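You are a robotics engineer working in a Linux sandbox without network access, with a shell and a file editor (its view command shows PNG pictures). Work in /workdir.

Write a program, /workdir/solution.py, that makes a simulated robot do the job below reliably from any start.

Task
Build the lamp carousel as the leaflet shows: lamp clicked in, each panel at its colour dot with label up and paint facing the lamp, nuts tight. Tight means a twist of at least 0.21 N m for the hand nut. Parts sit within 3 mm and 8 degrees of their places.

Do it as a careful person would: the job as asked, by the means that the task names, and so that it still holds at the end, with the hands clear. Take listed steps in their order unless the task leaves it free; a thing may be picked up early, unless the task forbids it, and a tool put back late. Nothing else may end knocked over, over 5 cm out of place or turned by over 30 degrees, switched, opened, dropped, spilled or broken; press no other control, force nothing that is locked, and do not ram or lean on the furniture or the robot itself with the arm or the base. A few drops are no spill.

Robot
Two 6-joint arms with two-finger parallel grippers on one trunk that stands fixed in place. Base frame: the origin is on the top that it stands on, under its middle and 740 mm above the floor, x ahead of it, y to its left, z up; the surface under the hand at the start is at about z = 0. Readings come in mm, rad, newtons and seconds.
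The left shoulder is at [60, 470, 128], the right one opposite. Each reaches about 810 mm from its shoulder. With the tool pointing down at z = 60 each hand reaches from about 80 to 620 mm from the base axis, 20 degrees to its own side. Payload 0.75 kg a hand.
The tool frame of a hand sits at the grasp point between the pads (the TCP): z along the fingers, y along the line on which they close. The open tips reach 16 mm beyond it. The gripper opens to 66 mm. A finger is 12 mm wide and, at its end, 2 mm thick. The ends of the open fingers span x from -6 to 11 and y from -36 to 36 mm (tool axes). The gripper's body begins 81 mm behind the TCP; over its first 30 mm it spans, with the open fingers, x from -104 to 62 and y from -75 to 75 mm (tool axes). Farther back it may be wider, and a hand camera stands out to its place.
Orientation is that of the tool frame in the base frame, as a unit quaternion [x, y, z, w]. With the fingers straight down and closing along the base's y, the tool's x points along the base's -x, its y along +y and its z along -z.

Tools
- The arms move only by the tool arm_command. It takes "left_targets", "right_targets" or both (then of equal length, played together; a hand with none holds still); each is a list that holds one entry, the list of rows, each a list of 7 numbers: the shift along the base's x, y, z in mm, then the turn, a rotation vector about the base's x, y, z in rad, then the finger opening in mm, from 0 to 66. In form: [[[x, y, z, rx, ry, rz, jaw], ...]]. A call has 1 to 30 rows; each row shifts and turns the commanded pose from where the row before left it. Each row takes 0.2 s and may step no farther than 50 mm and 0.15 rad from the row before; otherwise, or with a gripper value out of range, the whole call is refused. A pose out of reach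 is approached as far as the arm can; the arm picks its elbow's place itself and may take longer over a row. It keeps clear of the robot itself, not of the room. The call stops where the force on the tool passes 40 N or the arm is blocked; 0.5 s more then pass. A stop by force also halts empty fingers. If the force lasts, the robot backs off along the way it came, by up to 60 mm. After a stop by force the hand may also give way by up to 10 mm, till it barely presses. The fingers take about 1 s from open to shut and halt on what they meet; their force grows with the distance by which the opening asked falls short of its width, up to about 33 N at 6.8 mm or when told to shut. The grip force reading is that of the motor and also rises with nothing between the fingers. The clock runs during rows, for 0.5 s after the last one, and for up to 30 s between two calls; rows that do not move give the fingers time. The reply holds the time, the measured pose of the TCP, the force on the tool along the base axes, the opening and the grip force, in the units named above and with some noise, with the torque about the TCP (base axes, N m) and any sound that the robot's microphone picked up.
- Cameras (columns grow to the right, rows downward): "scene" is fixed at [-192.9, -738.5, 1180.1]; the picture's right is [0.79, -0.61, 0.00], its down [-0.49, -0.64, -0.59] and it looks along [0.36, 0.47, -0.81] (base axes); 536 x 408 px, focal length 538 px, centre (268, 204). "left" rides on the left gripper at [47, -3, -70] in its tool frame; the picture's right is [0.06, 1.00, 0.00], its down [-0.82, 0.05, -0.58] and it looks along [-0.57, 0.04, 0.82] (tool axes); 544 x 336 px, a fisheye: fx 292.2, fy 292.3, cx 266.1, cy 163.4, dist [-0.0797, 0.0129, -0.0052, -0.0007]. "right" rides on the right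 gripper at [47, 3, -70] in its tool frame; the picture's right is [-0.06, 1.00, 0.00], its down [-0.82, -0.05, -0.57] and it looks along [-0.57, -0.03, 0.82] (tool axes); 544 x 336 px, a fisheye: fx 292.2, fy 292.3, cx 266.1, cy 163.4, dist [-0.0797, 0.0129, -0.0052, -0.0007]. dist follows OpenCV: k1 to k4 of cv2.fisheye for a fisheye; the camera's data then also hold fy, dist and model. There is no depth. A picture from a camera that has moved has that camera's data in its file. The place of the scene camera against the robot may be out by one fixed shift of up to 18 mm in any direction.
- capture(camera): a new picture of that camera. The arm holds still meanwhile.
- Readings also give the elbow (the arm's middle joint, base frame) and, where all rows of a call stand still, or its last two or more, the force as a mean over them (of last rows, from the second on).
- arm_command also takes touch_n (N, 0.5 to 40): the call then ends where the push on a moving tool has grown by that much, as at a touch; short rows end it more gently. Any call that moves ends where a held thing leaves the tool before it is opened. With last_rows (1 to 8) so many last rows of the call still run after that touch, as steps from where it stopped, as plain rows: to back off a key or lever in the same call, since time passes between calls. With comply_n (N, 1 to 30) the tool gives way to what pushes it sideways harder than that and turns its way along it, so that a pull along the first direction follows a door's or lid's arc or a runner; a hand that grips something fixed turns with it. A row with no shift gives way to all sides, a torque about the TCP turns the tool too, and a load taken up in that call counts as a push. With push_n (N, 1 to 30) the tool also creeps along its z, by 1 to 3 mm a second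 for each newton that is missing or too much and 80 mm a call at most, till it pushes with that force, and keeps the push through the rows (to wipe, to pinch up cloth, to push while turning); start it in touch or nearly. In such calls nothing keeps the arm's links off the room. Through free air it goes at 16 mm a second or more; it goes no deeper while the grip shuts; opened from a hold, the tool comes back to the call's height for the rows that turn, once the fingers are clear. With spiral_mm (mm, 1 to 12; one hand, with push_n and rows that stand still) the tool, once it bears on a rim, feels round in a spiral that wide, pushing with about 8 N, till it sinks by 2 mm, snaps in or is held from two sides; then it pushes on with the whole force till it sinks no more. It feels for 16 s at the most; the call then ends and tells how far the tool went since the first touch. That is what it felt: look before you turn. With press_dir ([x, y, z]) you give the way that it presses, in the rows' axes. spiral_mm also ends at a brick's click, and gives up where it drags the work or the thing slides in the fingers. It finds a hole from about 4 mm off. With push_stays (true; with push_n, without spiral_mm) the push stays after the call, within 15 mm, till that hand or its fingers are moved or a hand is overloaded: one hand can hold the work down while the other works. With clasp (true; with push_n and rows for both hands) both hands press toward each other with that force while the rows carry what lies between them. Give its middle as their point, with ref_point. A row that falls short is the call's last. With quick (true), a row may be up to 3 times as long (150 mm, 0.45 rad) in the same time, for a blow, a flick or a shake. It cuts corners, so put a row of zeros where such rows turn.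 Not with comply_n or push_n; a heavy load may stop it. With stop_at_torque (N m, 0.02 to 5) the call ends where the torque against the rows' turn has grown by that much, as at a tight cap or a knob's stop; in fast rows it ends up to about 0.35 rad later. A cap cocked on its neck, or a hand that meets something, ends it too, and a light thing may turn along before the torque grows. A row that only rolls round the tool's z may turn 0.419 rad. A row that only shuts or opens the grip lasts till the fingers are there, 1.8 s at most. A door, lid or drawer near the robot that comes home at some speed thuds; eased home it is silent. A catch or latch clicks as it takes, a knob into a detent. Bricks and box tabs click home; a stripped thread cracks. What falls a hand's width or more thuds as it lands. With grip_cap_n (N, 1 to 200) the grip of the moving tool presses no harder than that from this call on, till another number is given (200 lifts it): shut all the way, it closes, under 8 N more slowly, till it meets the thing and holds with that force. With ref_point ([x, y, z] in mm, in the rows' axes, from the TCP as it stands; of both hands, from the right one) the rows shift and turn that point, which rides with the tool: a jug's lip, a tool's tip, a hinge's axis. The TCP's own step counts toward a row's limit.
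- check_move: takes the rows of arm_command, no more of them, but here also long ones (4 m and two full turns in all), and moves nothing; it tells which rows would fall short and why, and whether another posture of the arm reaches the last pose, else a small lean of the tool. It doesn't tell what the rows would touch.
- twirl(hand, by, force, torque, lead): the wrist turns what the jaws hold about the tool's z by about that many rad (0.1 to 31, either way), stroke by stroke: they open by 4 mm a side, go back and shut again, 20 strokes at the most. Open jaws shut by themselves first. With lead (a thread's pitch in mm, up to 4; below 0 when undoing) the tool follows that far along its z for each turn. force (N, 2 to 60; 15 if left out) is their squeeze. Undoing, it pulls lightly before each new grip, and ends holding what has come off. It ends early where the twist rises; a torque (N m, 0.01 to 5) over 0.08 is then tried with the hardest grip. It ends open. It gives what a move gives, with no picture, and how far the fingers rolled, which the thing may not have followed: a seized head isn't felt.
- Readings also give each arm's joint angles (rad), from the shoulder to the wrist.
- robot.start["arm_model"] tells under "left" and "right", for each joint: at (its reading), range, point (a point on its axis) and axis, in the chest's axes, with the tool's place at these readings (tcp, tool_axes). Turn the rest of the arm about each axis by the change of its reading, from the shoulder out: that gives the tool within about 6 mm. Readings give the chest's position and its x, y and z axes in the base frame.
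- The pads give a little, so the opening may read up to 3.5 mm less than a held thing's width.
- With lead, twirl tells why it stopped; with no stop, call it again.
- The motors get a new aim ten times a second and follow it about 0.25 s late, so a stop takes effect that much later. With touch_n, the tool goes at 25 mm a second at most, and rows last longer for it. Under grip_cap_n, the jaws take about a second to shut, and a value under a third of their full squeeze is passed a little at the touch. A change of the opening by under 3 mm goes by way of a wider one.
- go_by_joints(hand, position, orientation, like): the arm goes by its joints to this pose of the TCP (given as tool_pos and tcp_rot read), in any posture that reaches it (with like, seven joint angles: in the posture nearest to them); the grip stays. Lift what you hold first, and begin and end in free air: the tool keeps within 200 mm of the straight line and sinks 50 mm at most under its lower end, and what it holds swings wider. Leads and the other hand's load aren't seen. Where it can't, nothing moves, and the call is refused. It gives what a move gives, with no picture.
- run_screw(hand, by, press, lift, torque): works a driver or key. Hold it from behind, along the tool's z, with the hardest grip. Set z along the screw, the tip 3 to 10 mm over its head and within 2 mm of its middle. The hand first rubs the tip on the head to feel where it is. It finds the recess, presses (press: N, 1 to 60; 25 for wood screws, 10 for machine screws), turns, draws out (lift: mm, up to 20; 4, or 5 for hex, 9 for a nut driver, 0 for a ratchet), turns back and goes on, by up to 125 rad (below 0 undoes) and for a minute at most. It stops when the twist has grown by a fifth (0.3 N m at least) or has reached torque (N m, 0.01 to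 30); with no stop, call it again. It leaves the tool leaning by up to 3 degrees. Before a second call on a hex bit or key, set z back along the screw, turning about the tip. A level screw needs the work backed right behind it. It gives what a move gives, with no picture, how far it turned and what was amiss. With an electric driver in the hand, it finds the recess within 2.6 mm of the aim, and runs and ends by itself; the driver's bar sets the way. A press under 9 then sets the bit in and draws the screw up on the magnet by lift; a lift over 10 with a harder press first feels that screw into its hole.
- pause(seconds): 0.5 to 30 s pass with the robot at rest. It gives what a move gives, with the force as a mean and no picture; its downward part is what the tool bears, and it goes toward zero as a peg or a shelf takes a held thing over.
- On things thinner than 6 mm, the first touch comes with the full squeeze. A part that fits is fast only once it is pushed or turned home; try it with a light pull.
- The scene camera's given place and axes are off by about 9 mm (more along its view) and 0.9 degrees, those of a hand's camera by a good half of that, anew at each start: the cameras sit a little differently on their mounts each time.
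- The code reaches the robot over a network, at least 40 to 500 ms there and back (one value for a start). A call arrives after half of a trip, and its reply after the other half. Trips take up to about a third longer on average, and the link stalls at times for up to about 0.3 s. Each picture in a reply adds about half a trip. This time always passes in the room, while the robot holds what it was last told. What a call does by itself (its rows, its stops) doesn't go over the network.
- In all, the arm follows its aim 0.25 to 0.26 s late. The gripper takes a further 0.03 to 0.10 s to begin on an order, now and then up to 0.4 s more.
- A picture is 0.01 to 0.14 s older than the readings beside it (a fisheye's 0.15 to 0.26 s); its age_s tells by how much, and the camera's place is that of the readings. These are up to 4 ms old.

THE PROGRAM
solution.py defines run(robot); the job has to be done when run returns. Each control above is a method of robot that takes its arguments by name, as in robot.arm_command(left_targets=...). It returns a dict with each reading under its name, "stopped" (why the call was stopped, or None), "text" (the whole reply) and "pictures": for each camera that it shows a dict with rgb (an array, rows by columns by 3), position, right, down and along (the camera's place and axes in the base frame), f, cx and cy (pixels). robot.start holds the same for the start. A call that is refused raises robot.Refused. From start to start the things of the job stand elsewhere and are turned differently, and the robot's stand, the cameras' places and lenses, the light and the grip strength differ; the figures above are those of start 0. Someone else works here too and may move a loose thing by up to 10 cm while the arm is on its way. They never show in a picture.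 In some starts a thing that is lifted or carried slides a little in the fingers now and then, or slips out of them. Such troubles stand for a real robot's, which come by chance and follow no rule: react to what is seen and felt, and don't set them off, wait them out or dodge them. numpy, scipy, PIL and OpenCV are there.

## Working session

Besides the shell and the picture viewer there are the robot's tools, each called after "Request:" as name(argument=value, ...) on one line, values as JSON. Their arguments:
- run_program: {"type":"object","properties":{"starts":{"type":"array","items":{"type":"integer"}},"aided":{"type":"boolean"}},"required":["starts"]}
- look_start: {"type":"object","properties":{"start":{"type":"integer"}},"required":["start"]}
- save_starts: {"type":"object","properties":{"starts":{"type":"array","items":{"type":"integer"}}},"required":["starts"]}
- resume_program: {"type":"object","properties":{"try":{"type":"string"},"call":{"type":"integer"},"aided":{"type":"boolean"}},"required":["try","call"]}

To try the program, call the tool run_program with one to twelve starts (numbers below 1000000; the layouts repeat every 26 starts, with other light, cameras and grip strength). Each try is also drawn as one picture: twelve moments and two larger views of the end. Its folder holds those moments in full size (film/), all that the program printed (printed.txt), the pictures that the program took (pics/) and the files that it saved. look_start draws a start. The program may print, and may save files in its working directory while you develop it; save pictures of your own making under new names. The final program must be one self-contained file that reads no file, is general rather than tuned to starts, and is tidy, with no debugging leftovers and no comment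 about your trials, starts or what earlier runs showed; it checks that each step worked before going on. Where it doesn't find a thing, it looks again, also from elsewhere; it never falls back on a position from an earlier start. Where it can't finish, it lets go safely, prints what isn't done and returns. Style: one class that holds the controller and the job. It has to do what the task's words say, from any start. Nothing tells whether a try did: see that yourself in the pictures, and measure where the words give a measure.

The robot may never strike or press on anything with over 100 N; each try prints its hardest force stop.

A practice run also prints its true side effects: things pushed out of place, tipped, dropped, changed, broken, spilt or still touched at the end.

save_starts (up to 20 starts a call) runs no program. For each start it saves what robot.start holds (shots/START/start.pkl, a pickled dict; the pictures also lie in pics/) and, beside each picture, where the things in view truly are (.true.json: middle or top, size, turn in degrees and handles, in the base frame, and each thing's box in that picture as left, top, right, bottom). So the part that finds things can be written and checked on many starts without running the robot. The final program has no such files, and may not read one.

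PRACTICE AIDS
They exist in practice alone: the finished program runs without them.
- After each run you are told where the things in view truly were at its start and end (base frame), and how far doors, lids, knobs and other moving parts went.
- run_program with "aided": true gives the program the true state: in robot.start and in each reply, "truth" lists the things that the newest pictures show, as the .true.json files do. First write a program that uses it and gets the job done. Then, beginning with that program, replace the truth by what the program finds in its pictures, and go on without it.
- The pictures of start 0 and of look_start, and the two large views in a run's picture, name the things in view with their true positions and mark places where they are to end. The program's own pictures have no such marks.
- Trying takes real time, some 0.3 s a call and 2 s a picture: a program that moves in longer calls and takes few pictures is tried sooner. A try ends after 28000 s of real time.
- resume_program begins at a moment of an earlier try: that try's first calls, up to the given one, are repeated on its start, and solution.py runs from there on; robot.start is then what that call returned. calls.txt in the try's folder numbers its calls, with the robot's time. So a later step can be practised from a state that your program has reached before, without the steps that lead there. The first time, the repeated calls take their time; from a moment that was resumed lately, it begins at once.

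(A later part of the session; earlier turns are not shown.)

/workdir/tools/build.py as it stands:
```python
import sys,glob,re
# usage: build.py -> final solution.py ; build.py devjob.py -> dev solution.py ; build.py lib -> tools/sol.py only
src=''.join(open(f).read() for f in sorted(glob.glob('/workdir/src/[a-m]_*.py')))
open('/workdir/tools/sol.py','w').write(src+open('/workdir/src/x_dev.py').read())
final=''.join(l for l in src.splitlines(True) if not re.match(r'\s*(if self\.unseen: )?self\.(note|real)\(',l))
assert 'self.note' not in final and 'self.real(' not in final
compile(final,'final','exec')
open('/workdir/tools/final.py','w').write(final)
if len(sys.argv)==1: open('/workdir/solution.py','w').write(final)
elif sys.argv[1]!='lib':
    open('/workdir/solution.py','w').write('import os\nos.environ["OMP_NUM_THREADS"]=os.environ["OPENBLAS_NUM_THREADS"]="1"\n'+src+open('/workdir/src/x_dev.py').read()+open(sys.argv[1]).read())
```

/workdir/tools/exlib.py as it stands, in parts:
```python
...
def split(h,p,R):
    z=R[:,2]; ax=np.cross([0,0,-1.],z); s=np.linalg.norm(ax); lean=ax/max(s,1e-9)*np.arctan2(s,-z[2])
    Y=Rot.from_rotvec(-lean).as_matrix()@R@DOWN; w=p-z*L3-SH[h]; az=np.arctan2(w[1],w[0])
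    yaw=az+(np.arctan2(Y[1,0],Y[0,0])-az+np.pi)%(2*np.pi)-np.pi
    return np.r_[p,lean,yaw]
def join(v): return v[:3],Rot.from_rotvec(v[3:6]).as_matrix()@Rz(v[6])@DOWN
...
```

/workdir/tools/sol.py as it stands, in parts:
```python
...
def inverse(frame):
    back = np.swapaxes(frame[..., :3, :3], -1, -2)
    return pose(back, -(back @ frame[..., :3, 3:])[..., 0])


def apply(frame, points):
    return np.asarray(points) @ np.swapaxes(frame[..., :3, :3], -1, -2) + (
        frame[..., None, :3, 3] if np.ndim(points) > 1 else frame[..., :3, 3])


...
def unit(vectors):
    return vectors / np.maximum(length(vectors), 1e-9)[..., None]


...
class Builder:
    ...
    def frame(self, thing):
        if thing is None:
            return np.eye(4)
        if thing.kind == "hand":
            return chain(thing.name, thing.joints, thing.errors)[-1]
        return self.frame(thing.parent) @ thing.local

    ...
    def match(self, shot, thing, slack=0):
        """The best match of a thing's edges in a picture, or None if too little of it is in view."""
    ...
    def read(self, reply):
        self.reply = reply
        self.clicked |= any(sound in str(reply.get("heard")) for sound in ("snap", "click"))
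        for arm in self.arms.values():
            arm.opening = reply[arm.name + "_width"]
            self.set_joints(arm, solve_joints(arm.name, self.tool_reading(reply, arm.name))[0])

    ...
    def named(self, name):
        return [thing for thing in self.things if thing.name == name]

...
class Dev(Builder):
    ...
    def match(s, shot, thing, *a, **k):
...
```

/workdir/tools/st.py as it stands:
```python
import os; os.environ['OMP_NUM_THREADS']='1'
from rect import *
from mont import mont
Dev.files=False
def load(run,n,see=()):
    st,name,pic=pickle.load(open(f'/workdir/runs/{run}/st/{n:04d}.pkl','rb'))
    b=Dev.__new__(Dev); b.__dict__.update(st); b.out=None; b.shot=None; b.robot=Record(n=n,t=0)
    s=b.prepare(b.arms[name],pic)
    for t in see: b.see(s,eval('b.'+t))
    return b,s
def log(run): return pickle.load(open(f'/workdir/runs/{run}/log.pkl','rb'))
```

View /workdir/tmp/m.png

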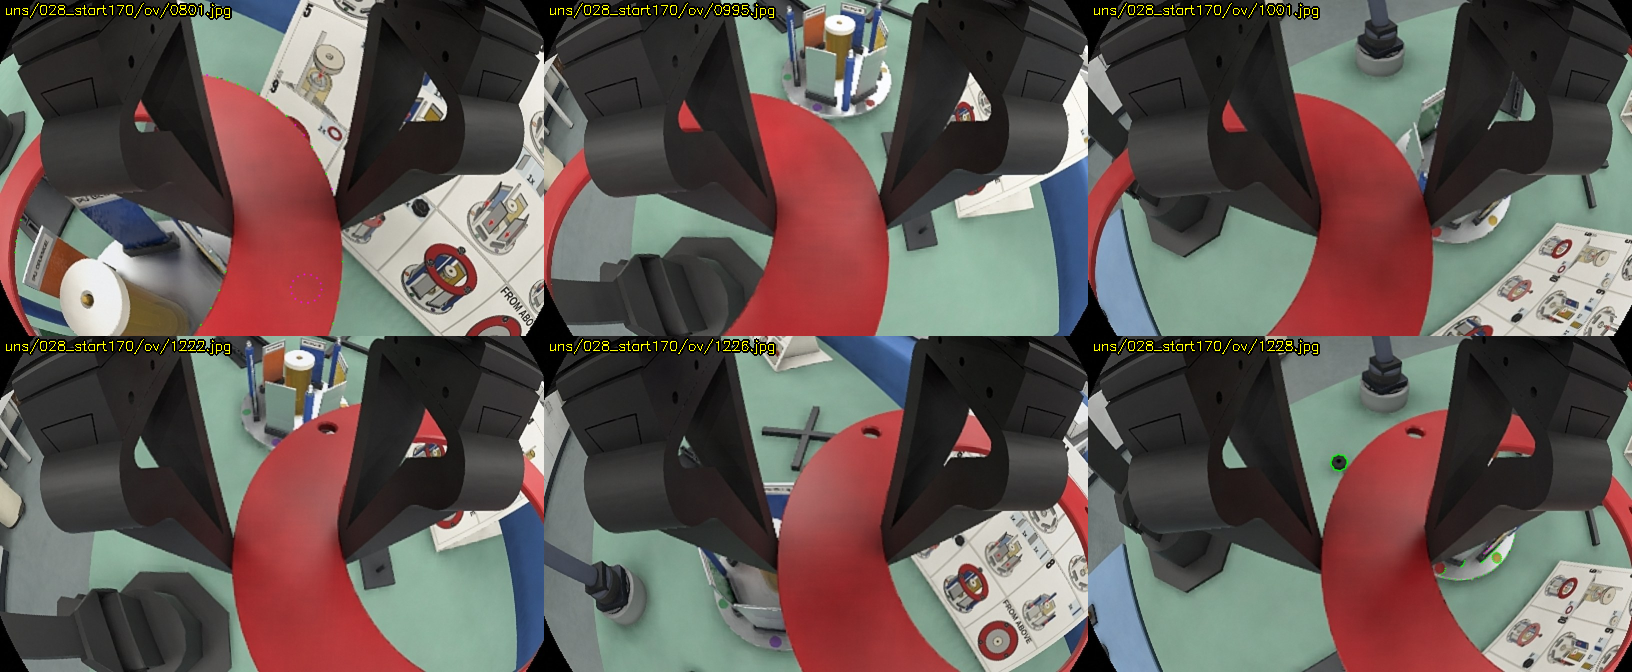

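```bash
cd /workdir; sed -n 1318,1437p runs/028_start170/dev.txt | grep -v -E "sees base|no view" | cut -c1-190
```

```text
[667 1356s cpu47] left 0 [-0.19  0.03  0.07  0.09  0.78 -0.  ]
[667 1356s cpu47] TRUE spacer [] est [197.7 -19.5  16.1]
[668 1360s cpu47] travel l [397.  22. 159.] q [-0.77  0.6   0.98 -0.46  1.36  1.27] miss [-0.7  0.1 -1.2] [-0.1  0.1  0.2] 
[669 1360s cpu47]   l sees yellow panel n102 sh0.76 sur2.4 [ 0.  -0.1  0.1] [-0.2 -0.2 -0.1] sg [0.5 0.7 0.4] [0.2 0.2 0.5]
[669 1360s cpu47]   l sees yellow panel n63 sh0.23 sur2.1 [ 0.2 -0.4 -0.1] [ 0.   0.1 -0.5] sg [0.5 0.7 0.4] [0.2 0.2 0.5]
[669 1360s cpu47]   l sees yellow panel n116 sh0.15 sur5.0 [-0.9  0.6  0.1] [-0.1 -0.2  0. ] sg [0.5 0.7 0.4] [0.2 0.2 0.5]
[669 1360s cpu47] STANCE yellow panel [ 22.9 -14.2 -34.7] way [0.35 0.76 0.54]
[669 1360s cpu47] TRUE yellow panel [] est [358.9 -56.1  16. ]
[671 1370s cpu48] travel l [220. 155. 163.] q [-1.36 -0.32  2.34  0.87  0.64 -1.28] miss [-0.6  0.9  0.4] [-0.4 -0.1 -0.4] 
[672 1370s cpu48]   l sees blue panel n99 sh0.73 sur18.5 [ 0.5  0.2 -0.1] [-0.1  0.   1.9] sg [0.5 0.7 0.5] [0.2 0.2 0.5]
[672 1370s cpu48]   l sees blue panel n83 sh0.39 sur0.9 [ 0.   0.  -0.3] [0.1 0.1 0. ] sg [0.5 0.7 0.5] [0.2 0.2 0.5]
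[672 1370s cpu48]   l sees blue panel n116 sh0.31 sur4.7 [-0.5  0.3  0.4] [ 0.  -0.3  0.3] sg [0.5 0.7 0.5] [0.2 0.2 0.5]
[672 1370s cpu48] STANCE blue panel [  9.9  -7.2 -17.9] way [0.36 0.88 0.31]
[672 1370s cpu48] TRUE blue panel [] est [315.9   9.   16. ]
[673 1376s cpu48] travel l [346. 122. 181.] q [-0.71  0.25  1.45 -0.39  1.35  1.44] miss [ 0.7  0.6 -1. ] [-0.2  0.   0. ] 
[674 1376s cpu48]   l sees orange panel n116 sh0.78 sur8.4 [0.3 0.  0.2] [-0.   0.  -1.3] sg [0.5 0.7 0.5] [0.2 0.2 0.5]
[674 1376s cpu48]   l sees orange panel n116 sh0.29 sur3.6 [0.6 0.6 0.3] [ 0.1 -0.2 -0. ] sg [0.5 0.7 0.5] [0.2 0.2 0.5]
[674 1376s cpu48]   l sees orange panel n116 sh0.21 sur3.0 [-0.6 -0.6 -0.2] [ 0.1 -0.1 -0.3] sg [0.5 0.7 0.5] [0.2 0.2 0.5]
[674 1376s cpu48] STANCE orange panel [ 17.2 -23.2 -30.6] way [ 0.3  -0.81  0.5 ]
[674 1376s cpu48] TRUE orange panel [] est [238.    4.2  16. ]
[675 1380s cpu48] travel r [ 189. -144.  167.] q [ 1.22 -0.15  1.96 -0.05  1.07  0.22] miss [-0.   0.7 -0.6] [ 0.1 -0.2  0.1] 
[676 1382s cpu48] jaw r 66.0 -> 65.9 0.0
[677 1382s cpu48]   r sees green panel n116 sh0.85 sur1.0 [ 0.  -0.4 -0.2] [ 0.1 -0.  -0.2] sg [0.5 0.7 0.5] [0.2 0.2 0.5]
[677 1382s cpu48]   r sees green panel n116 sh0.31 sur10.4 [ 0.8 -1.1 -0. ] [ 0.3  0.4 -0.4] sg [0.5 0.7 0.5] [0.2 0.2 0.5]
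[677 1382s cpu48]   r sees green panel n116 sh0.22 sur1.6 [-0.3  0.5 -0.1] [-0.   0.1  0.3] sg [0.5 0.7 0.5] [0.2 0.2 0.5]
[677 1382s cpu48] STANCE green panel [ 27.  -24.  -30.9] way [0.32 0.64 0.7 ]
[677 1382s cpu48] TRUE green panel [] est [203.2 -65.6  16. ]
[678 1386s cpu49] travel r [ 181. -119.  171.] q [ 1.52  0.01  1.85 -0.57  1.27  1.65] miss [ 0.4  0.2 -0.4] [0.1 0.2 0.1] 
[679 1386s cpu49]   r sees purple panel n116 sh0.86 sur2.1 [ 0.2 -0.4 -0.2] [ 0.2  0.2 -0.2] sg [0.5 0.7 0.4] [0.2 0.2 0.5]
[679 1386s cpu49]   r sees purple panel n116 sh0.29 sur2.4 [0.5 0.6 0.2] [ 0.  -0.1  0.1] sg [0.5 0.7 0.4] [0.2 0.2 0.5]
[679 1386s cpu49]   r sees purple panel n116 sh0.16 sur1.8 [-0.5 -0.4 -0.1] [ 0.   0.  -0.2] sg [0.5 0.7 0.4] [0.2 0.2 0.5]
[679 1386s cpu49] STANCE purple panel [ 27.6 -19.4 -33.8] way [ 0.27 -0.74  0.62]
[679 1386s cpu49] TRUE purple panel [] est [ 246.3 -130.6   16. ]
[680 1391s cpu49] travel r [ 283. -236.  187.] q [ 0.83 -0.39  2.17 -0.05  0.87  0.09] miss [ 0.5 -0.3  0.3] [0.1 0.1 0. ] 
[681 1391s cpu49]   r sees red panel n68 sh0.29 sur7.1 [-0.2 -0.7 -0.1] [ 0.1  0.  -1.1] sg [0.5 0.7 0.4] [0.2 0.2 0.5]
[681 1391s cpu49]   r sees red panel n44 sh0.64 sur5.0 [0.5 0.8 0.3] [-0.1  0.2 -0.4] sg [0.5 0.7 0.4] [0.2 0.2 0.5]
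[681 1391s cpu49]   r sees red panel n104 sh0.23 sur10.1 [-1.1 -1.3 -0.4] [ 0.1  0.1 -0.4] sg [0.5 0.7 0.4] [0.2 0.2 0.5]
[681 1391s cpu49] STANCE red panel [-15.8   5.9 -25.8] way [ 0.32 -0.74  0.59]
[681 1391s cpu49] TRUE red panel [] est [ 324.4 -126.3   16. ]
[681 1391s cpu49] STRAIGHTEN red panel right 0.993 lean 0
[682 1397s cpu49] travel l [250. 370. 290.] q [-0.49 -0.45  1.8   0.    1.77  0.05] miss [-0.3 -0.2 -0.4] [ 0.  -0.1  0.3] 
[683 1400s cpu49] travel r [ 328. -110.  179.] q [ 0.96  0.34  1.27 -0.07  1.54  0.35] miss [-0.2  0.4  0.2] [ 0.3  0.1 -0. ] 
[684 1400s cpu49]   r sees red panel n116 sh0.81 sur5.6 [-0.2 -0.  -0.4] [ 0.1  0.5 -0.2] sg [0.5 0.7 0.5] [0.2 0.2 0.5]
[685 1402s cpu49] slide r [  1.5  -2.9 -23.2] miss [-0.1  0.3  1.2]
[686 1404s cpu49] slide r [  0.6  -1.2 -16.1] miss [-0.2  0.3  0.6]
[687 1405s cpu49] slide r [ 0.5 -0.7 -7.6] miss [-0.2 -0.2 -0.9]
[688 1407s cpu49] jaw r 6.0 -> 4.8 0.0
[689 1408s cpu49] slide r [ 3.7 -5.   1.5] miss [ 0.4 -0.3 -0.4]
[690 1410s cpu49] jaw r 6.0 -> 4.8 0.1
[692 1413s cpu49] jaw r 13.0 -> 13.0 0.1
[693 1415s cpu49] slide r [-1.5  2.3 34.9] miss [-0.1 -0.2 -0.2]
[694 1419s cpu50] travel r [ 257. -203.  181.] q [ 0.82 -0.35  2.17  0.25  0.85 -0.54] miss [-0.4 -0.4  0. ] [ 0.2 -0.1  0.1] 
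[695 1421s cpu50] jaw r 66.0 -> 65.7 0.1
[696 1421s cpu50]   r sees red panel n90 sh0.50 sur20.1 [ 0.3  0.5 -0.3] [-0.4  0.8  0.7] sg [0.5 0.7 0.5] [0.2 0.2 0.5]
[696 1421s cpu50]   r sees red panel n55 sh0.17 sur0.6 [ 0.2 -0.1 -0.2] [ 0.1 -0.1 -0. ] sg [0.5 0.7 0.4] [0.2 0.2 0.5]
[696 1421s cpu50]   r sees red panel n111 sh0.71 sur22.7 [-0.8 -0.5  0.4] [ 0.2 -0.8 -0.8] sg [0.5 0.7 0.5] [0.2 0.2 0.5]
[696 1421s cpu50] STANCE red panel [ -6.1 -13.3  15. ] way [ 0.32 -0.74  0.59]
[696 1421s cpu50] TRUE red panel [] est [ 323.9 -125.4   16. ]
[696 1421s cpu50] STRAIGHTEN red panel right 0.995 lean 0
[697 1426s cpu50] travel r [ 340. -129.  179.] q [0.84 0.28 1.36 0.08 1.46 0.23] miss [ 0.1 -0.4 -0.2] [-0.2 -0.  -0.1] 
[698 1426s cpu50]   r sees red panel n116 sh0.70 sur14.0 [-0.4 -0.   0.4] [-0.2 -0.7 -0.5] sg [0.5 0.7 0.5] [0.2 0.2 0.5]
[699 1428s cpu50] slide r [ -1.7   3.8 -22.5] miss [-0.9 -0.4 -0.6]
[700 1430s cpu50] slide r [  0.4   1.2 -14.4] miss [ 0.1 -0.  -0.1]
[701 1431s cpu50] slide r [-0.4  0.4 -6.9] miss [-0.1  0.5  0. ]
[702 1433s cpu50] jaw r 6.0 -> 5.5 0.1
[703 1434s cpu50] slide r [-3.3  4.7  1.5] miss [0.2 1.  0.1]
[704 1436s cpu50] slide r [-0.2 -1.  -0.1] miss [ 0.5 -0.5  0.3]
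[705 1437s cpu50] jaw r 6.0 -> 5.5 0.2
[707 1441s cpu50] jaw r 13.0 -> 13.5 0.1
[708 1442s cpu50] slide r [ 1.6 -2.  34.9] miss [-0.8  0.5  0.4]
[709 1446s cpu50] travel r [ 273. -208.  170.] q [ 0.85 -0.22  2.04  0.06  1.02 -0.23] miss [ 0.3 -0.   0. ] [ 0.4 -0.1  0. ] 
[710 1448s cpu50] jaw r 66.0 -> 65.6 0.0
[711 1448s cpu50]   r sees red panel n90 sh0.38 sur9.4 [ 0.8 -0.6 -0.7] [ 0.2  0.3 -0.3] sg [0.5 0.7 0.4] [0.2 0.2 0.5]
[711 1448s cpu50]   r sees red panel n56 sh0.16 sur0.4 [ 0.  -0.1  0. ] [ 0.  -0.  -0.3] sg [0.5 0.7 0.4] [0.2 0.2 0.5]
[711 1448s cpu50]   r sees red panel n111 sh0.64 sur18.6 [-0.9 -0.4  0.4] [ 0.  -0.7 -0.9] sg [0.5 0.7 0.5] [0.2 0.2 0.5]
[711 1448s cpu50] STANCE red panel [-12.2 -14.5   8.9] way [ 0.3  -0.71  0.63]
[711 1448s cpu50] TRUE red panel [] est [ 323.9 -125.4   16. ]
[711 1448s cpu50] STRAIGHTEN red panel right 0.995 lean 0
[712 1452s cpu50] travel r [ 340. -129.  179.] q [0.84 0.28 1.36 0.08 1.46 0.23] miss [-0.3 -0.5 -0.4] [-0.1  0.1 -0. ] 
[713 1452s cpu51]   r sees red panel n116 sh0.69 sur6.7 [-0.3  0.3  0.2] [-0.1 -0.4 -0.6] sg [0.5 0.7 0.5] [0.2 0.2 0.5]
[714 1455s cpu51] slide r [ -1.6   3.2 -22.9] miss [ 0.4 -0.2 -0.3]
[715 1456s cpu51] slide r [ -1.    1.1 -14.7] miss [ 0.6 -0.4 -0.3]
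[716 1458s cpu51] slide r [-0.8  0.8 -6.6] miss [-0.2 -0.4 -0. ]
[717 1459s cpu51] jaw r 6.0 -> 6.7 0.0
[718 1461s cpu51] slide r [-2.9  5.4  1.4] miss [-1.   0.5 -0.2]
[719 1462s cpu51] slide r [ 1.  -0.5  0.2] miss [-0.1  0.7  0.4]
[720 1464s cpu51] jaw r 6.0 -> 6.7 0.1
[722 1467s cpu51] jaw r 13.0 -> 12.6 0.1
[723 1469s cpu51] slide r [ 1.4 -2.1 34.9] miss [ 0.2 -0.3  0.9]
[724 1474s cpu51] travel r [ 280. -183.  148.] q [ 0.81 -0.21  2.15  0.29  0.75 -0.62] miss [0.  1.6 0.7] [-0.1  0.2 -0.1] 
[725 1476s cpu51] jaw r 66.0 -> 66.0 0.0
[726 1476s cpu51]   r sees red panel n101 sh0.41 sur4.3 [-0.3 -0.7 -0.1] [-0.   0.  -0.8] sg [0.5 0.7 0.4] [0.2 0.2 0.5]
[726 1476s cpu51]   r sees red panel n65 sh0.19 sur1.5 [ 0.3  0.1 -0.1] [-0.   0.1 -0.4] sg [0.5 0.7 0.4] [0.2 0.2 0.5]
[726 1476s cpu51]   r sees red panel n116 sh0.66 sur15.6 [-0.4 -0.2  0.3] [ 0.1 -0.8 -0.3] sg [0.5 0.7 0.4] [0.2 0.2 0.5]
[726 1476s cpu51] STANCE red panel [-13.  -14.4  12. ] way [ 0.38 -0.75  0.55]
[726 1476s cpu51] TRUE red panel [] est [ 323.9 -125.4   16. ]
[726 1476s cpu51] STRAIGHTEN red panel right 0.995 lean 0
[727 1481s cpu51] travel r [ 341. -129.  179.] q [0.85 0.28 1.36 0.08 1.46 0.23] miss [ 0.1  0.7 -0.3] [-0.1  0.2 -0.1] 
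[728 1481s cpu51]   r sees red panel n116 sh0.87 sur27.1 [-0.4 -0.   0.5] [-0.1 -1.1  0.2] sg [0.5 0.7 0.6] [0.2 0.2 0.5]
[729 1484s cpu51] slide r [ -1.9   3.5 -22.3] miss [-0.5  0.3  1. ]
[730 1485s cpu51] slide r [ -0.    0.4 -16. ] miss [-0.  -0.1 -0.9]
[731 1487s cpu51] slide r [-0.2  0.5 -6.1] miss [-0.3 -0.5 -1. ]
[732 1488s cpu51] jaw r 6.0 -> 6.6 0.2
[733 1490s cpu51] slide r [-2.6  4.7  2.4] miss [0.1 0.5 0.6]
[734 1491s cpu51] jaw r 6.0 -> 6.6 0.1
[736 1494s cpu51] jaw r 13.0 -> 12.9 0.1
[737 1496s cpu51] slide r [ 1.5 -2.  34.9] miss [ 0.1 -0.3  1.4]
```

```bash
cd /workdir; for r in runs/027_* runs/028_*; do echo "$r: $(grep -c STRAIGHTEN $r/dev.txt) $(grep STRAIGHTEN $r/dev.txt | awk '{printf "%s/%s/%s ", $5,$7,$10}')"; done; grep -h "may still lean" runs/02[78]_*/printed.txt
```

```text
runs/027_start134: 1 purple/right/0 
runs/027_start135: 1 yellow/left/16 
runs/027_start136: 1 purple/right/8 
runs/027_start137: 0 
runs/027_start138: 0 
runs/027_start139: 0 
runs/027_start140: 1 purple/right/0 
runs/027_start141: 8 yellow/right/8 yellow/right/8 yellow/right/16 yellow/right/8 yellow/left/0 yellow/right/8 yellow/right/8 yellow/right/8 
runs/027_start142: 2 green/right/0 purple/left/16 
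runs/027_start143: 2 green/left/0 green/left/0 
runs/027_start144: 0 
runs/027_start145: 2 green/left/16 orange/right/24 
runs/028_start146: 1 red/right/0 
runs/028_start147: 4 yellow/right/16 red/right/0 orange/left/0 purple/right/0 
runs/028_start148: 0 
runs/028_start149: 0 
runs/028_start155: 0 
runs/028_start167: 3 orange/left/0 purple/left/0 yellow/left/0 
runs/028_start170: 6 blue/left/8 yellow/right/8 red/right/0 red/right/0 red/right/0 red/right/0 
runs/028_start171: 1 green/left/16 
runs/028_start172: 1 purple/right/0 
runs/028_start176: 2 blue/left/8 blue/left/0 
runs/028_start197: 2 blue/right/0 blue/right/0 
runs/028_start223: 1 yellow/right/0 
The yellow panel may still lean in its slot.
The red panel may still lean in its slot.
```

```bash
cd /workdir; cat > tmp/s1.py <<'E'
import glob,re,numpy as np
for r in sorted(glob.glob('runs/02[5678]_*')):
    try: L=open(r+'/dev.txt').read().split('\n')
    except: continue
    seq={}
    last=None
    for l in L:
        m=re.search(r'STANCE (\w+) panel \[([^\]]*)\]',l)
        if m: last=(m[1],np.array(m[2].split(),float))
        m=re.search(r'TRUE (\w+) panel',l)
        if m and last:
            s=last[1]; c='U' if s[0]>max(4,*s[1:]) else 'uio'[s.argmax()]
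            seq.setdefault(last[0],[]).append(c); last=None
        if '=== spacer' in l:
            for v in seq.values():
                if v[-1]!='|': v.append('|')
    print(r,{k:''.join(v) for k,v in seq.items() if ''.join(v).strip('U|')})
E
python3 tmp/s1.py
```

```text
runs/025_start117 {}
runs/025_start118 {}
runs/025_start119 {}
runs/025_start120 {}
runs/025_start121 {}
runs/025_start122 {}
runs/025_start123 {}
runs/025_start124 {}
runs/025_start125 {}
runs/025_start126 {}
runs/025_start127 {}
runs/025_start128 {}
runs/026_start128 {'blue': 'U|UoU', 'yellow': 'UiU|UiU', 'red': 'U|UiU', 'orange': 'uoU|UoU', 'green': 'U|UiU', 'purple': 'UiU|U'}
runs/026_start129 {'blue': 'UooU|U', 'yellow': 'U|UoU', 'red': 'uiU|UoU', 'orange': 'u|UiU', 'green': 'UiU|U', 'purple': 'UoU|U'}
runs/026_start130 {'blue': 'oU|UiU', 'yellow': 'U|UoU', 'red': 'UoU|U', 'orange': 'uiU|U', 'green': 'U|UiU'}
runs/026_start131 {'blue': 'U|UoU', 'yellow': 'U|UoU', 'red': 'oU|U', 'orange': 'UiU|U', 'green': 'UiU|U'}
runs/026_start132 {'blue': 'UiU|UiU', 'yellow': 'iiU|U', 'red': 'UoU|iU', 'green': 'UiU|U', 'purple': 'U|UiU'}
runs/026_start133 {'blue': 'u|iU', 'red': 'U|UoU', 'purple': 'U|iiUiU'}
runs/027_start134 {'purple': 'iU|U'}
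runs/027_start135 {'yellow': 'oU|U'}
runs/027_start136 {'purple': 'U|oU'}
runs/027_start137 {}
runs/027_start138 {}
runs/027_start139 {}
runs/027_start140 {'purple': 'uU|U'}
runs/027_start141 {'yellow': 'iioi|iiuiU'}
runs/027_start142 {'green': 'iU|U', 'purple': 'U|iU'}
runs/027_start143 {'green': 'iU|iU'}
runs/027_start144 {}
runs/027_start145 {'orange': 'U|iU', 'green': 'oU|U'}
runs/028_start146 {'red': 'oU|U'}
runs/028_start147 {'yellow': 'oU|U', 'red': 'oU|U', 'orange': 'oU|U', 'purple': 'U|iU'}
runs/028_start148 {}
runs/028_start149 {}
runs/028_start155 {}
runs/028_start167 {'yellow': 'U|oU', 'orange': 'oU|U', 'purple': 'iU|U'}
runs/028_start170 {'blue': 'uU|U', 'yellow': 'oU|U', 'red': 'U|iooo'}
runs/028_start171 {'green': 'U|iU'}
runs/028_start172 {'purple': 'oU|U'}
runs/028_start176 {'blue': 'U|ioU'}
runs/028_start197 {'blue': 'ooU|U'}
runs/028_start223 {'yellow': 'oU|U'}
```

```bash
cd /workdir; awk '{n=substr($1,2)+0} n>=862 && n<=905' runs/028_start155/dev.txt | grep -v -E "no view" | cut -c1-190
```

```text
[862 1041s cpu41]   l sees base n63 sh0.70 sur0.3 [ 0.  -0.2  0.2] [-0. -0.  0.] sg [0.7 0.8 0.7] [0.2 0.2 0.2]
[862 1041s cpu41]   l sees base n63 sh0.70 sur0.3 [ 0.  -0.2  0.3] [-0.  -0.1  0. ] sg [0.7 0.8 0.7] [0.2 0.2 0.2]
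[862 1041s cpu41]   l sees orange panel n79 sh0.54 sur4.5 [ 0.2 -1.8  0.2] [ 0.3  0.2 -0. ] sg [0.3 2.6 0.8] [0.5 0.1 0.1]
[862 1041s cpu41]   l sees orange panel n79 sh0.54 sur9.0 [-0.1  6.3  1.4] [ 4.9  0.4 -0.2] sg [0.3 2.6 0.8] [0.5 0.1 0.1]
[863 1041s cpu41]   r sees base n175 sh0.79 sur0.9 [-0.1 -0.1  0.1] [0.  0.1 0. ] sg [0.4 0.4 0.4] [0.1 0.1 0.1]
[863 1041s cpu41]   r sees orange panel n56 sh0.34 sur1.5 [0.  1.2 0.4] [0.5 0.  0. ] sg [0.3 1.2 0.7] [0.4 0.1 0.2]
[863 1041s cpu41]   r sees orange panel n56 sh0.68 sur10.9 [-0.1 -9.8 -6.7] [-4.3  0.   0.1] sg [0.3 1.2 0.7] [0.4 0.1 0.2]
[864 1042s cpu41] travel l [379.  47. 173.] q [-0.92  0.66  0.78  0.01  1.67  0.62] miss [0.8 0.2 1.4] [ 0.  -0.1  0.1] 
[865 1042s cpu41]   l sees base n66 sh0.72 sur1.2 [-0.1  0.3  0.1] [-0.1 -0.   0.1] sg [0.7 0.7 0.6] [0.2 0.2 0.1]
[865 1042s cpu41]   l sees orange panel n79 sh0.66 sur7.3 [ 0.2 -0.4  0.2] [ 0.3  0.2 -0.1] sg [0.3 2.3 0.7] [0.4 0.1 0.1]
[865 1042s cpu41]   l sees orange panel n79 sh0.64 sur10.4 [0.2 0.1 1.5] [ 1.8  0.3 -0.2] sg [0.3 2.3 0.7] [0.4 0.1 0.1]
[866 1042s cpu41]   r sees base n175 sh0.77 sur0.3 [-0.  -0.1 -0. ] [0. 0. 0.] sg [0.2 0.3 0.3] [0.1 0.1 0.1]
[866 1042s cpu41]   r sees orange panel n62 sh0.44 sur0.3 [0.  0.2 0.3] [0.1 0.  0. ] sg [0.3 0.7 0.6] [0.4 0.1 0.2]
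[866 1042s cpu41]   r sees orange panel n62 sh0.54 sur8.6 [-0.1 -6.4 -6.2] [-3.6 -0.2 -0. ] sg [0.3 0.7 0.6] [0.4 0.1 0.2]
[866 1042s cpu41]   r sees orange panel n62 sh0.44 sur0.3 [0.  0.2 0.3] [0.1 0.  0. ] sg [0.3 0.7 0.6] [0.4 0.1 0.2]
[866 1042s cpu41]   r sees orange panel n62 sh0.52 sur6.9 [  0.4 -18.5  -6.1] [-6.  -0.1  0.1] sg [0.3 0.7 0.6] [0.4 0.1 0.2]
[866 1042s cpu41]   r sees orange panel n62 sh0.44 sur0.3 [0.  0.2 0.3] [0.1 0.  0. ] sg [0.3 0.7 0.6] [0.4 0.1 0.2]
[866 1042s cpu41]   r sees orange panel n62 sh0.59 sur8.2 [ -0.8 -18.1  -6.6] [-5.8  0.4  0.3] sg [0.3 0.7 0.6] [0.4 0.1 0.2]
[866 1042s cpu41]   r sees orange panel n62 sh0.44 sur0.3 [0.  0.2 0.3] [0.1 0.  0. ] sg [0.3 0.7 0.6] [0.4 0.1 0.2]
[866 1042s cpu41]   r sees orange panel n62 sh0.77 sur10.6 [  2.  -43.1  -4.2] [-6.1 -0.6  0.2] sg [0.3 0.7 0.6] [0.4 0.1 0.2]
[867 1045s cpu41] travel l [378.  76. 183.] q [-0.92  0.63  0.79  0.07  1.78  0.63] miss [ 0.5 -0.7 -1.7] [-0.2  0.1 -0. ] 
[868 1045s cpu41]   l sees base n109 sh0.66 sur3.5 [ 0.4  0.7 -0.3] [-0.   0.1  0. ] sg [0.6 0.6 0.6] [0.2 0.1 0.1]
[868 1045s cpu41]   l sees base n109 sh0.68 sur1.4 [ 0.5  0.9 -0.3] [-0.1  0.1 -0.1] sg [0.6 0.6 0.6] [0.2 0.1 0.1]
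[868 1045s cpu41]   l sees orange panel n59 sh0.57 sur1.8 [ 0.4 -1.2  0.2] [ 0.  -0.   0.1] sg [0.3 2.6 0.7] [0.4 0.1 0.1]
[868 1045s cpu41]   l sees orange panel n59 sh0.63 sur5.0 [  1.1 -11.8   5.2] [-4.6 -0.4  0.1] sg [0.3 2.6 0.7] [0.4 0.1 0.1]
[869 1045s cpu41]   r sees base n175 sh0.78 sur0.4 [-0.1 -0.   0. ] [-0.  0.  0.] sg [0.2 0.2 0.2] [0.1 0.1 0.1]
[869 1045s cpu41]   r sees orange panel n73 sh0.33 sur5.7 [0.5 0.9 0.9] [-0.1  0.1  0. ] sg [0.3 1.1 0.6] [0.4 0.1 0.1]
[869 1045s cpu41]   r sees orange panel n73 sh0.64 sur9.3 [  0.4 -13.5  -3.6] [-3.7 -0.2  0.2] sg [0.3 1.1 0.6] [0.4 0.1 0.1]
[870 1046s cpu42] slide l [ 0.1 12.4  5.8] miss [ 0.4 -0.3 -0.4]
[871 1046s cpu42]   l sees base n114 sh0.71 sur1.6 [ 0.3 -0.1 -0.2] [-0.1  0.1 -0. ] sg [0.6 0.6 0.6] [0.2 0.1 0.1]
[871 1046s cpu42]   l sees orange panel n63 sh0.67 sur1.0 [ 0.2 -1.6  0.2] [ 0.1 -0.   0.1] sg [0.3 2.1 0.7] [0.4 0.1 0.1]
[871 1046s cpu42]   l sees orange panel n63 sh0.69 sur0.4 [ 0.2 -2.2  0.9] [-0.9 -0.   0.1] sg [0.3 2.1 0.7] [0.4 0.1 0.1]
[872 1046s cpu42]   r sees base n174 sh0.78 sur0.2 [-0.1 -0.  -0. ] [-0.  0.  0.] sg [0.2 0.2 0.2] [0.1 0.1 0.1]
[872 1046s cpu42]   r sees orange panel n61 sh0.27 sur1.9 [-0.3  0.2  0.5] [-0.  0.  0.] sg [0.3 1.  0.6] [0.4 0.1 0.1]
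[872 1046s cpu42]   r sees orange panel n61 sh0.41 sur2.4 [-0.2 -2.8 -2.4] [-0.8 -0.1 -0. ] sg [0.3 1.  0.6] [0.4 0.1 0.1]
[872 1046s cpu42]   r sees orange panel n61 sh0.27 sur1.9 [-0.3  0.2  0.5] [-0.  0.  0.] sg [0.3 1.  0.6] [0.4 0.1 0.1]
[872 1046s cpu42]   r sees orange panel n61 sh0.54 sur7.4 [  3.3 -68.4  23.9] [-26.   -1.2   0.6] sg [0.3 1.  0.6] [0.4 0.1 0.1]
[872 1046s cpu42]   r sees orange panel n61 sh0.27 sur1.9 [-0.3  0.2  0.5] [-0.  0.  0.] sg [0.3 1.  0.6] [0.4 0.1 0.1]
[872 1046s cpu42]   r sees orange panel n61 sh0.65 sur6.2 [-4.4 -3.3 -2.6] [-1.1  0.9 -1.4] sg [0.3 1.  0.6] [0.4 0.1 0.1]
[873 1048s cpu42] slide l [1.7 4.5 3.8] miss [ 0.2 -1.2  0.8]
[874 1048s cpu42]   l sees base n114 sh0.78 sur1.6 [-0.2  0.3  0.1] [-0.   0.1  0. ] sg [0.4 0.4 0.5] [0.2 0.1 0.1]
[874 1048s cpu42]   l sees orange panel n82 sh0.49 sur20.0 [ 1.1 -6.2  0.7] [ 0.3  0.3 -0.1] sg [0.4 2.1 0.6] [0.5 0.2 0.2]
[874 1048s cpu42]   l sees orange panel n82 sh0.55 sur14.2 [  1.2 -10.6   5.8] [-2.3  0.2 -0.1] sg [0.4 2.1 0.6] [0.5 0.2 0.2]
[875 1048s cpu42]   r sees base n174 sh0.79 sur1.0 [-0.1  0.  -0.1] [-0.  0. -0.] sg [0.2 0.2 0.2] [0.1 0.1 0.1]
[875 1048s cpu42]   r sees orange panel n57 sh0.38 sur0.8 [-0.2 -0.4  0. ] [-0.1  0.1 -0.1] sg [0.3 1.2 0.6] [0.5 0.1 0.2]
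[875 1048s cpu42]   r sees orange panel n57 sh0.52 sur5.2 [  0.7 -13.1   1.2] [-4.7 -0.2  0. ] sg [0.3 1.2 0.6] [0.5 0.1 0.2]
[875 1048s cpu42]   r sees orange panel n57 sh0.38 sur0.8 [-0.2 -0.4  0. ] [-0.1  0.1 -0.1] sg [0.3 1.2 0.6] [0.5 0.1 0.2]
[875 1048s cpu42]   r sees orange panel n57 sh0.54 sur1.8 [  2.1 -36.9  17.1] [-14.4  -0.8   0.1] sg [0.3 1.2 0.6] [0.5 0.1 0.2]
[875 1048s cpu42]   r sees orange panel n57 sh0.38 sur0.8 [-0.2 -0.4  0. ] [-0.1  0.1 -0.1] sg [0.3 1.2 0.6] [0.5 0.1 0.2]
[875 1048s cpu42]   r sees orange panel n57 sh0.58 sur5.1 [  1.1 -32.1  15.8] [-12.4  -0.4   0.1] sg [0.3 1.2 0.6] [0.5 0.1 0.2]
[875 1048s cpu42]   r sees orange panel n57 sh0.38 sur0.8 [-0.2 -0.4  0. ] [-0.1  0.1 -0.1] sg [0.3 1.2 0.6] [0.5 0.1 0.2]
[875 1048s cpu42]   r sees orange panel n57 sh0.55 sur1.4 [  2.3 -38.5  19.4] [-14.6  -0.8   0.1] sg [0.3 1.2 0.6] [0.5 0.1 0.2]
[875 1048s cpu42] UNSEEN 1 orange panel
[876 1049s cpu42] slide l [  1.4   8.6 -10.1] miss [-1.1  0.5  0.2]
[877 1050s cpu42] slide l [ 1.1 -0.5 -0.2] miss [-1.   0.4 -0.2]
[878 1052s cpu42] slide l [ 1.  -0.4  0.2] miss [-0.6  0.2  0. ]
[879 1053s cpu42] slide l [ 0.6 -0.2 -0. ] miss [-0.5  0.2  0.1]
[880 1054s cpu42] slide l [ 0.5 -0.2 -0.1] miss [-0.4  0.3  0.3]
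[881 1055s cpu42] slide l [ 0.3 -0.5 -6.3] miss [ 0.2  0.3 -0.4]
[881 1055s cpu42] lower 13.0 [ 0.17  0.11 12.65 -4.5   0.67 -1.23] [3.4, -5.2, 0.9]
[882 1056s cpu42] slide l [-0.2 -0.5 -4.6] miss [ 1.5 -0.7  1.9]
[882 1056s cpu42] lower 8.0 [ 1.45 -1.12  9.94 -4.65  0.49 -1.06] [3.2, -4.4, 0.8]
[883 1058s cpu42] slide l [-1.6  0.2 -9.9] miss [ 1.7 -0.2  2.3]
[883 1058s cpu42] lower 0 [ 1.6  -1.13  2.35 -4.64  0.48 -1.  ] [4.1, -4.6, 0.7]
[884 1058s cpu42]   l sees base n125 sh0.69 sur1.5 [ 0.2  0.3 -0.1] [-0.1  0.1  0.1] sg [0.7 0.7 0.6] [0.2 0.2 0.2]
[884 1058s cpu42]   l sees base n125 sh0.70 sur1.1 [ 0.2  0.4 -0.3] [-0.1  0.1  0.1] sg [0.7 0.7 0.6] [0.2 0.2 0.2]
[884 1058s cpu42]   l sees orange panel n75 sh0.42 sur1.1 [0.2 0.1 0.2] [-0.2 -0.  -0.1] sg [0.3 1.6 1. ] [0.6 0.1 0.1]
[884 1058s cpu42]   l sees orange panel n75 sh0.44 sur2.4 [ 0.1 -0.7  1.1] [ 0.9  0.1 -0.2] sg [0.3 1.6 1. ] [0.6 0.1 0.1]
[884 1058s cpu42]   l sees orange panel n75 sh0.42 sur1.0 [0.1 0.  0.2] [-0.1 -0.  -0.1] sg [0.3 1.6 1. ] [0.6 0.1 0.1]
[884 1058s cpu42]   l sees orange panel n75 sh0.49 sur4.3 [  2.9 -47.9  22.7] [-18.8  -1.    0.1] sg [0.3 1.6 1. ] [0.6 0.1 0.1]
[884 1058s cpu42]   l sees orange panel n75 sh0.42 sur1.1 [0.2 0.1 0.2] [-0.1 -0.  -0.1] sg [0.3 1.6 1. ] [0.6 0.1 0.1]
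[884 1058s cpu42]   l sees orange panel n75 sh0.71 sur8.5 [  4.9 -30.3  15.3] [-11.6  -1.7   1.1] sg [0.3 1.6 1. ] [0.6 0.1 0.1]
[885 1058s cpu42]   r sees base n162 sh0.79 sur0.6 [-0.2  0.1  0.1] [-0. -0. -0.] sg [0.5 0.5 0.5] [0.1 0.1 0.1]
[885 1058s cpu42]   r sees orange panel n90 sh0.54 sur5.2 [ 0.6 -4.6 -1. ] [-2.   0.1 -0. ] sg [0.5 4.6 2.4] [1.7 0.2 0.2]
[885 1058s cpu42]   r sees orange panel n90 sh0.53 sur5.7 [ 0.6 -4.6  2.7] [-3.7 -0.2 -0.2] sg [0.5 4.6 2.4] [1.7 0.2 0.2]
[885 1058s cpu42] down? [  5.92 -34.19  20.3  -18.19  -0.78   0.14]
[886 1060s cpu42] slide l [ -5.5  34.3 -20.3] miss [ 0.4 -0.3 -0.4]
[886 1060s cpu42] lower 0 [  0.37  -0.27  -0.42 -18.03  -0.8    0.53] [3.9, -5.1, 0.1]
[887 1060s cpu43]   l sees base n94 sh0.75 sur1.1 [ 0.1  0.  -0.6] [-0.1  0.  -0. ] sg [0.8 0.7 0.7] [0.2 0.2 0.2]
[887 1060s cpu43]   l sees orange panel n89 sh0.54 sur6.8 [ 0.4 -2.4  1.4] [-0.5 -0.1 -0.1] sg [0.3 1.7 1. ] [0.7 0.1 0.1]
[887 1060s cpu43]   l sees orange panel n89 sh0.60 sur2.5 [  0.9 -10.7   5.9] [-4.  -0.3  0.1] sg [0.3 1.7 1. ] [0.7 0.1 0.1]
[888 1060s cpu43]   r sees base n170 sh0.76 sur0.2 [0.  0.  0.1] [ 0.  0. -0.] sg [0.2 0.3 0.3] [0.1 0.1 0.1]
[888 1060s cpu43]   r sees orange panel n40 sh0.48 sur0.3 [ 0.1 -0.3 -0.4] [-0.1 -0.   0. ] sg [0.4 1.5 0.9] [0.7 0.1 0.1]
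[888 1060s cpu43]   r sees orange panel n40 sh0.49 sur0.3 [ 0.1 -0.5 -1.2] [-0.4 -0.   0. ] sg [0.4 1.5 0.9] [0.7 0.1 0.1]
[888 1060s cpu43] down? [  0.44  -2.16   1.93 -18.75  -0.75   0.49]
[889 1062s cpu43] jaw l 6.0 -> 5.6 0.0
[891 1064s cpu43] jaw l 13.0 -> 12.8 0.0
[892 1066s cpu43] slide l [ 0.7 -2.1 34.9] miss [-0.1 -0.4 -2.3]
[893 1066s cpu43]   r sees base n171 sh0.72 sur0.1 [-0. -0. -0.] [-0.  0.  0.] sg [0.2 0.2 0.2] [0.1 0.1 0.1]
[893 1066s cpu43]   r sees orange panel n36 sh0.47 sur3.8 [-0.7 -0.1 -0.3] [0.1 0.5 1.2] sg [0.6 0.6 0.6] [0.6 1.1 0.9]
[893 1066s cpu43]   r sees orange panel n36 sh0.87 sur3.7 [-2.2 -0.2 -2.3] [0.7 0.1 2.9] sg [0.6 0.6 0.6] [0.6 1.1 0.9]
[893 1066s cpu43] left 0 [-2.22 -0.21 -2.3   0.74  0.11  2.86]
[893 1066s cpu43] TRUE orange panel [] est [377.8  28.2  13.7]
[893 1066s cpu43] === orange panel right merit 0.663 lean 24 final [  0.   0. 108.]
[894 1069s cpu43] travel l [250. 370. 290.] q [-0.52 -0.46  1.81  0.05  1.76 -0.01] miss [-0.  -1.  -0.1] [-0.2 -0.2 -0.3] 
[895 1073s cpu43] travel r [379.   6. 172.] q [ 0.89  0.58  0.96  0.27  1.26 -0.74] miss [-0.5 -0.8 -2.2] [ 0.4  0.3 -0.1] 
[896 1073s cpu43]   r sees base n93 sh0.80 sur1.2 [ 0.2 -0.3 -0.2] [-0.1  0.1 -0.1] sg [0.9 0.9 0.8] [0.2 0.2 0.2]
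[896 1073s cpu43]   r sees orange panel n45 sh0.09 sur0.2 [ 0.4 -0.3  0.2] [0.2 0.  0.3] sg [1.  2.1 0.8] [1.7 0.2 1.1]
[897 1075s cpu43] slide r [ -1.9   9.8 -23.1] miss [-0.6 -0.  -0.8]
[898 1076s cpu43] slide r [  0.4   6.3 -12.9] miss [-1.2 -0.9  0. ]
[899 1077s cpu43] slide r [ 1.   3.8 -6.4] miss [ 0.4 -0.2  0.6]
[900 1078s cpu43] jaw r 0.0 -> 0.0 25.9
[900 1078s cpu43] MISHAP the fingers missed the orange panel
[901 1079s cpu43] jaw r 12.0 -> 12.2 0.1
[902 1081s cpu43] slide r [  0.3 -14.9  31.6] miss [ 0.1 -0.9  2.6]
[903 1084s cpu43] travel l [230. 430. 330.] q [-0.44 -0.51  1.72  0.23  1.98  1.2 ] miss [-0.1  0.5  0.3] [-0.1  0.2 -0. ] 
[904 1086s cpu43] jaw l 66.0 -> 65.9 0.1
```

```bash
cd /workdir; python3 tools/build.py lib; cat > tmp/s2.py <<'E'
import glob,re
from st import *
rows=[]; att={}
for r in sorted(glob.glob('runs/02[78]_*')):
    L=open(r+'/dev.txt').read().split('\n')
    cur=None; seen=set(); trav=None
    for l in L:
        m=re.match(r'\[(\d+) .*=== (.*) (left|right) merit',l)
        if m: cur=(r,m[2],m[3],int(m[1])); att[cur]=0; first=None
        m=re.match(r'\[(\d+) .*\] lower ([\d.]+) ',l)
        if m and cur:
            if first is None: first=m[2]
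            if m[2]==first and prev!=first: att[cur]+=1
            prev=m[2]
        elif 'sees' in l: prev=None
        m=re.match(r'\[(\d+) .*\] travel (\w)',l)
        if m and cur and m[2]!=cur[2][0]: trav=True
        m=re.match(r'\[(\d+) .*  (\w) sees (\w+ panel) n(\d+) sh([\d.]+) sur([\d.]+)',l)
        if m and cur and m[3]==cur[1] and m[2]!=cur[2][0] and trav:
            trav=False; n=int(m[1])
            try: st,name,pic=pickle.load(open(f'{r}/st/{n:04d}.pkl','rb'))
            except Exception: continue
            b=Dev.__new__(Dev); b.__dict__.update(st)
            t=b.named(m[3])[0]
            if t.parent is None or t.parent.kind!='hand': continue
            way=unit(apply(inverse(b.frame(t)),b.frame(b.arms[name].camera)[:3,3]))
            rows.append((r,n,way[0],way[2],int(m[4]),float(m[5]),float(m[6])))
pickle.dump((rows,att),open('tmp/s2.pkl','wb'))
a=np.array([x[2:] for x in rows if '155' not in x[0]])
for lo,hi in zip([-1,-.8,-.6,-.4,-.2,-.1,0,.1,.2,.4,.6,.8],[-.8,-.6,-.4,-.2,-.1,0,.1,.2,.4,.6,.8,1]):
    k=a[(a[:,0]>=lo)&(a[:,0]<hi)]
    if len(k): print(lo,hi,len(k),'n',np.median(k[:,2]),'share',np.percentile(k[:,3],[5,25,50]).round(2),'sur',np.percentile(k[:,4],[50,95]).round(1))
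import collections
d=collections.defaultdict(list)
for k,v in att.items(): d[k[1].split()[-1] if 'tube' not in k[1] else k[1]].append(v)
for k,v in d.items(): print(k,sorted(collections.Counter(v).items()))
print([(k,v) for k,v in att.items() if v>3])
E
PYTHONPATH=tools python3 tmp/s2.py
```

```text
Traceback (most recent call last):
  File "/workdir/tmp/s2.py", line 2, in <module>
    from st import *
  File "/workdir/tools/st.py", line 2, in <module>
    from rect import *
  File "/workdir/tools/rect.py", line 1, in <module>
    from sol import *
  File "/workdir/tools/sol.py", line 12, in <module>
    import cv2
ModuleNotFoundError: No module named 'cv2'
```

```bash
cd /workdir; echo $PYTHONPATH; PYTHONPATH=tools:$PYTHONPATH python3 tmp/s2.py
```

```text
-1 -0.8 16 n 63.0 share [0.6  0.8  0.87] sur [ 3.  13.5]
-0.8 -0.6 26 n 70.5 share [0.18 0.66 0.87] sur [3.6 9.5]
-0.6 -0.4 37 n 90.0 share [0.76 0.88 0.93] sur [ 2.6 10.7]
-0.4 -0.2 28 n 89.0 share [0.83 0.9  0.92] sur [ 2.8 12.4]
-0.2 -0.1 12 n 115.0 share [0.61 0.71 0.72] sur [2.9 8. ]
-0.1 0 6 n 114.5 share [0.64 0.72 0.74] sur [3.6 7.5]
0 0.1 2 n 118.0 share [0.73 0.73 0.74] sur [5.6 7.7]
0.1 0.2 9 n 115.0 share [0.68 0.73 0.75] sur [4.4 5.6]
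0.2 0.4 20 n 115.5 share [0.63 0.75 0.8 ] sur [2.8 5.9]
0.4 0.6 27 n 116.0 share [0.58 0.72 0.78] sur [ 4.8 13.6]
0.6 0.8 14 n 116.0 share [0.63 0.64 0.69] sur [1.8 7.8]
0.8 1 8 n 118.0 share [0.46 0.67 0.8 ] sur [ 4.1 35.6]
lamp [(0, 1), (1, 22), (3, 1), (6, 1)]
narrow tube [(1, 24)]
wide tube [(0, 11), (1, 23)]
lid [(0, 1), (1, 22), (3, 1)]
panel [(0, 8), (1, 141), (2, 7), (3, 4), (6, 1), (15, 1), (35, 1)]
spacer [(1, 71), (2, 1), (3, 2)]
ring [(0, 2), (1, 21), (13, 3), (26, 1)]
nut [(0, 3), (1, 83), (2, 2)]
[(('runs/027_start136', 'purple panel', 'left', 379), 6), (('runs/027_start141', 'yellow panel', 'left', 342), 15), (('runs/028_start155', 'orange panel', 'left', 297), 35), (('runs/028_start170', 'ring', 'right', 792), 13), (('runs/028_start170', 'ring', 'right', 1039), 13), (('runs/028_start170', 'ring', 'right', 1268), 13), (('runs/028_start170', 'ring', 'right', 1539), 26), (('runs/028_start197', 'lamp', 'right', 24), 6)]
```

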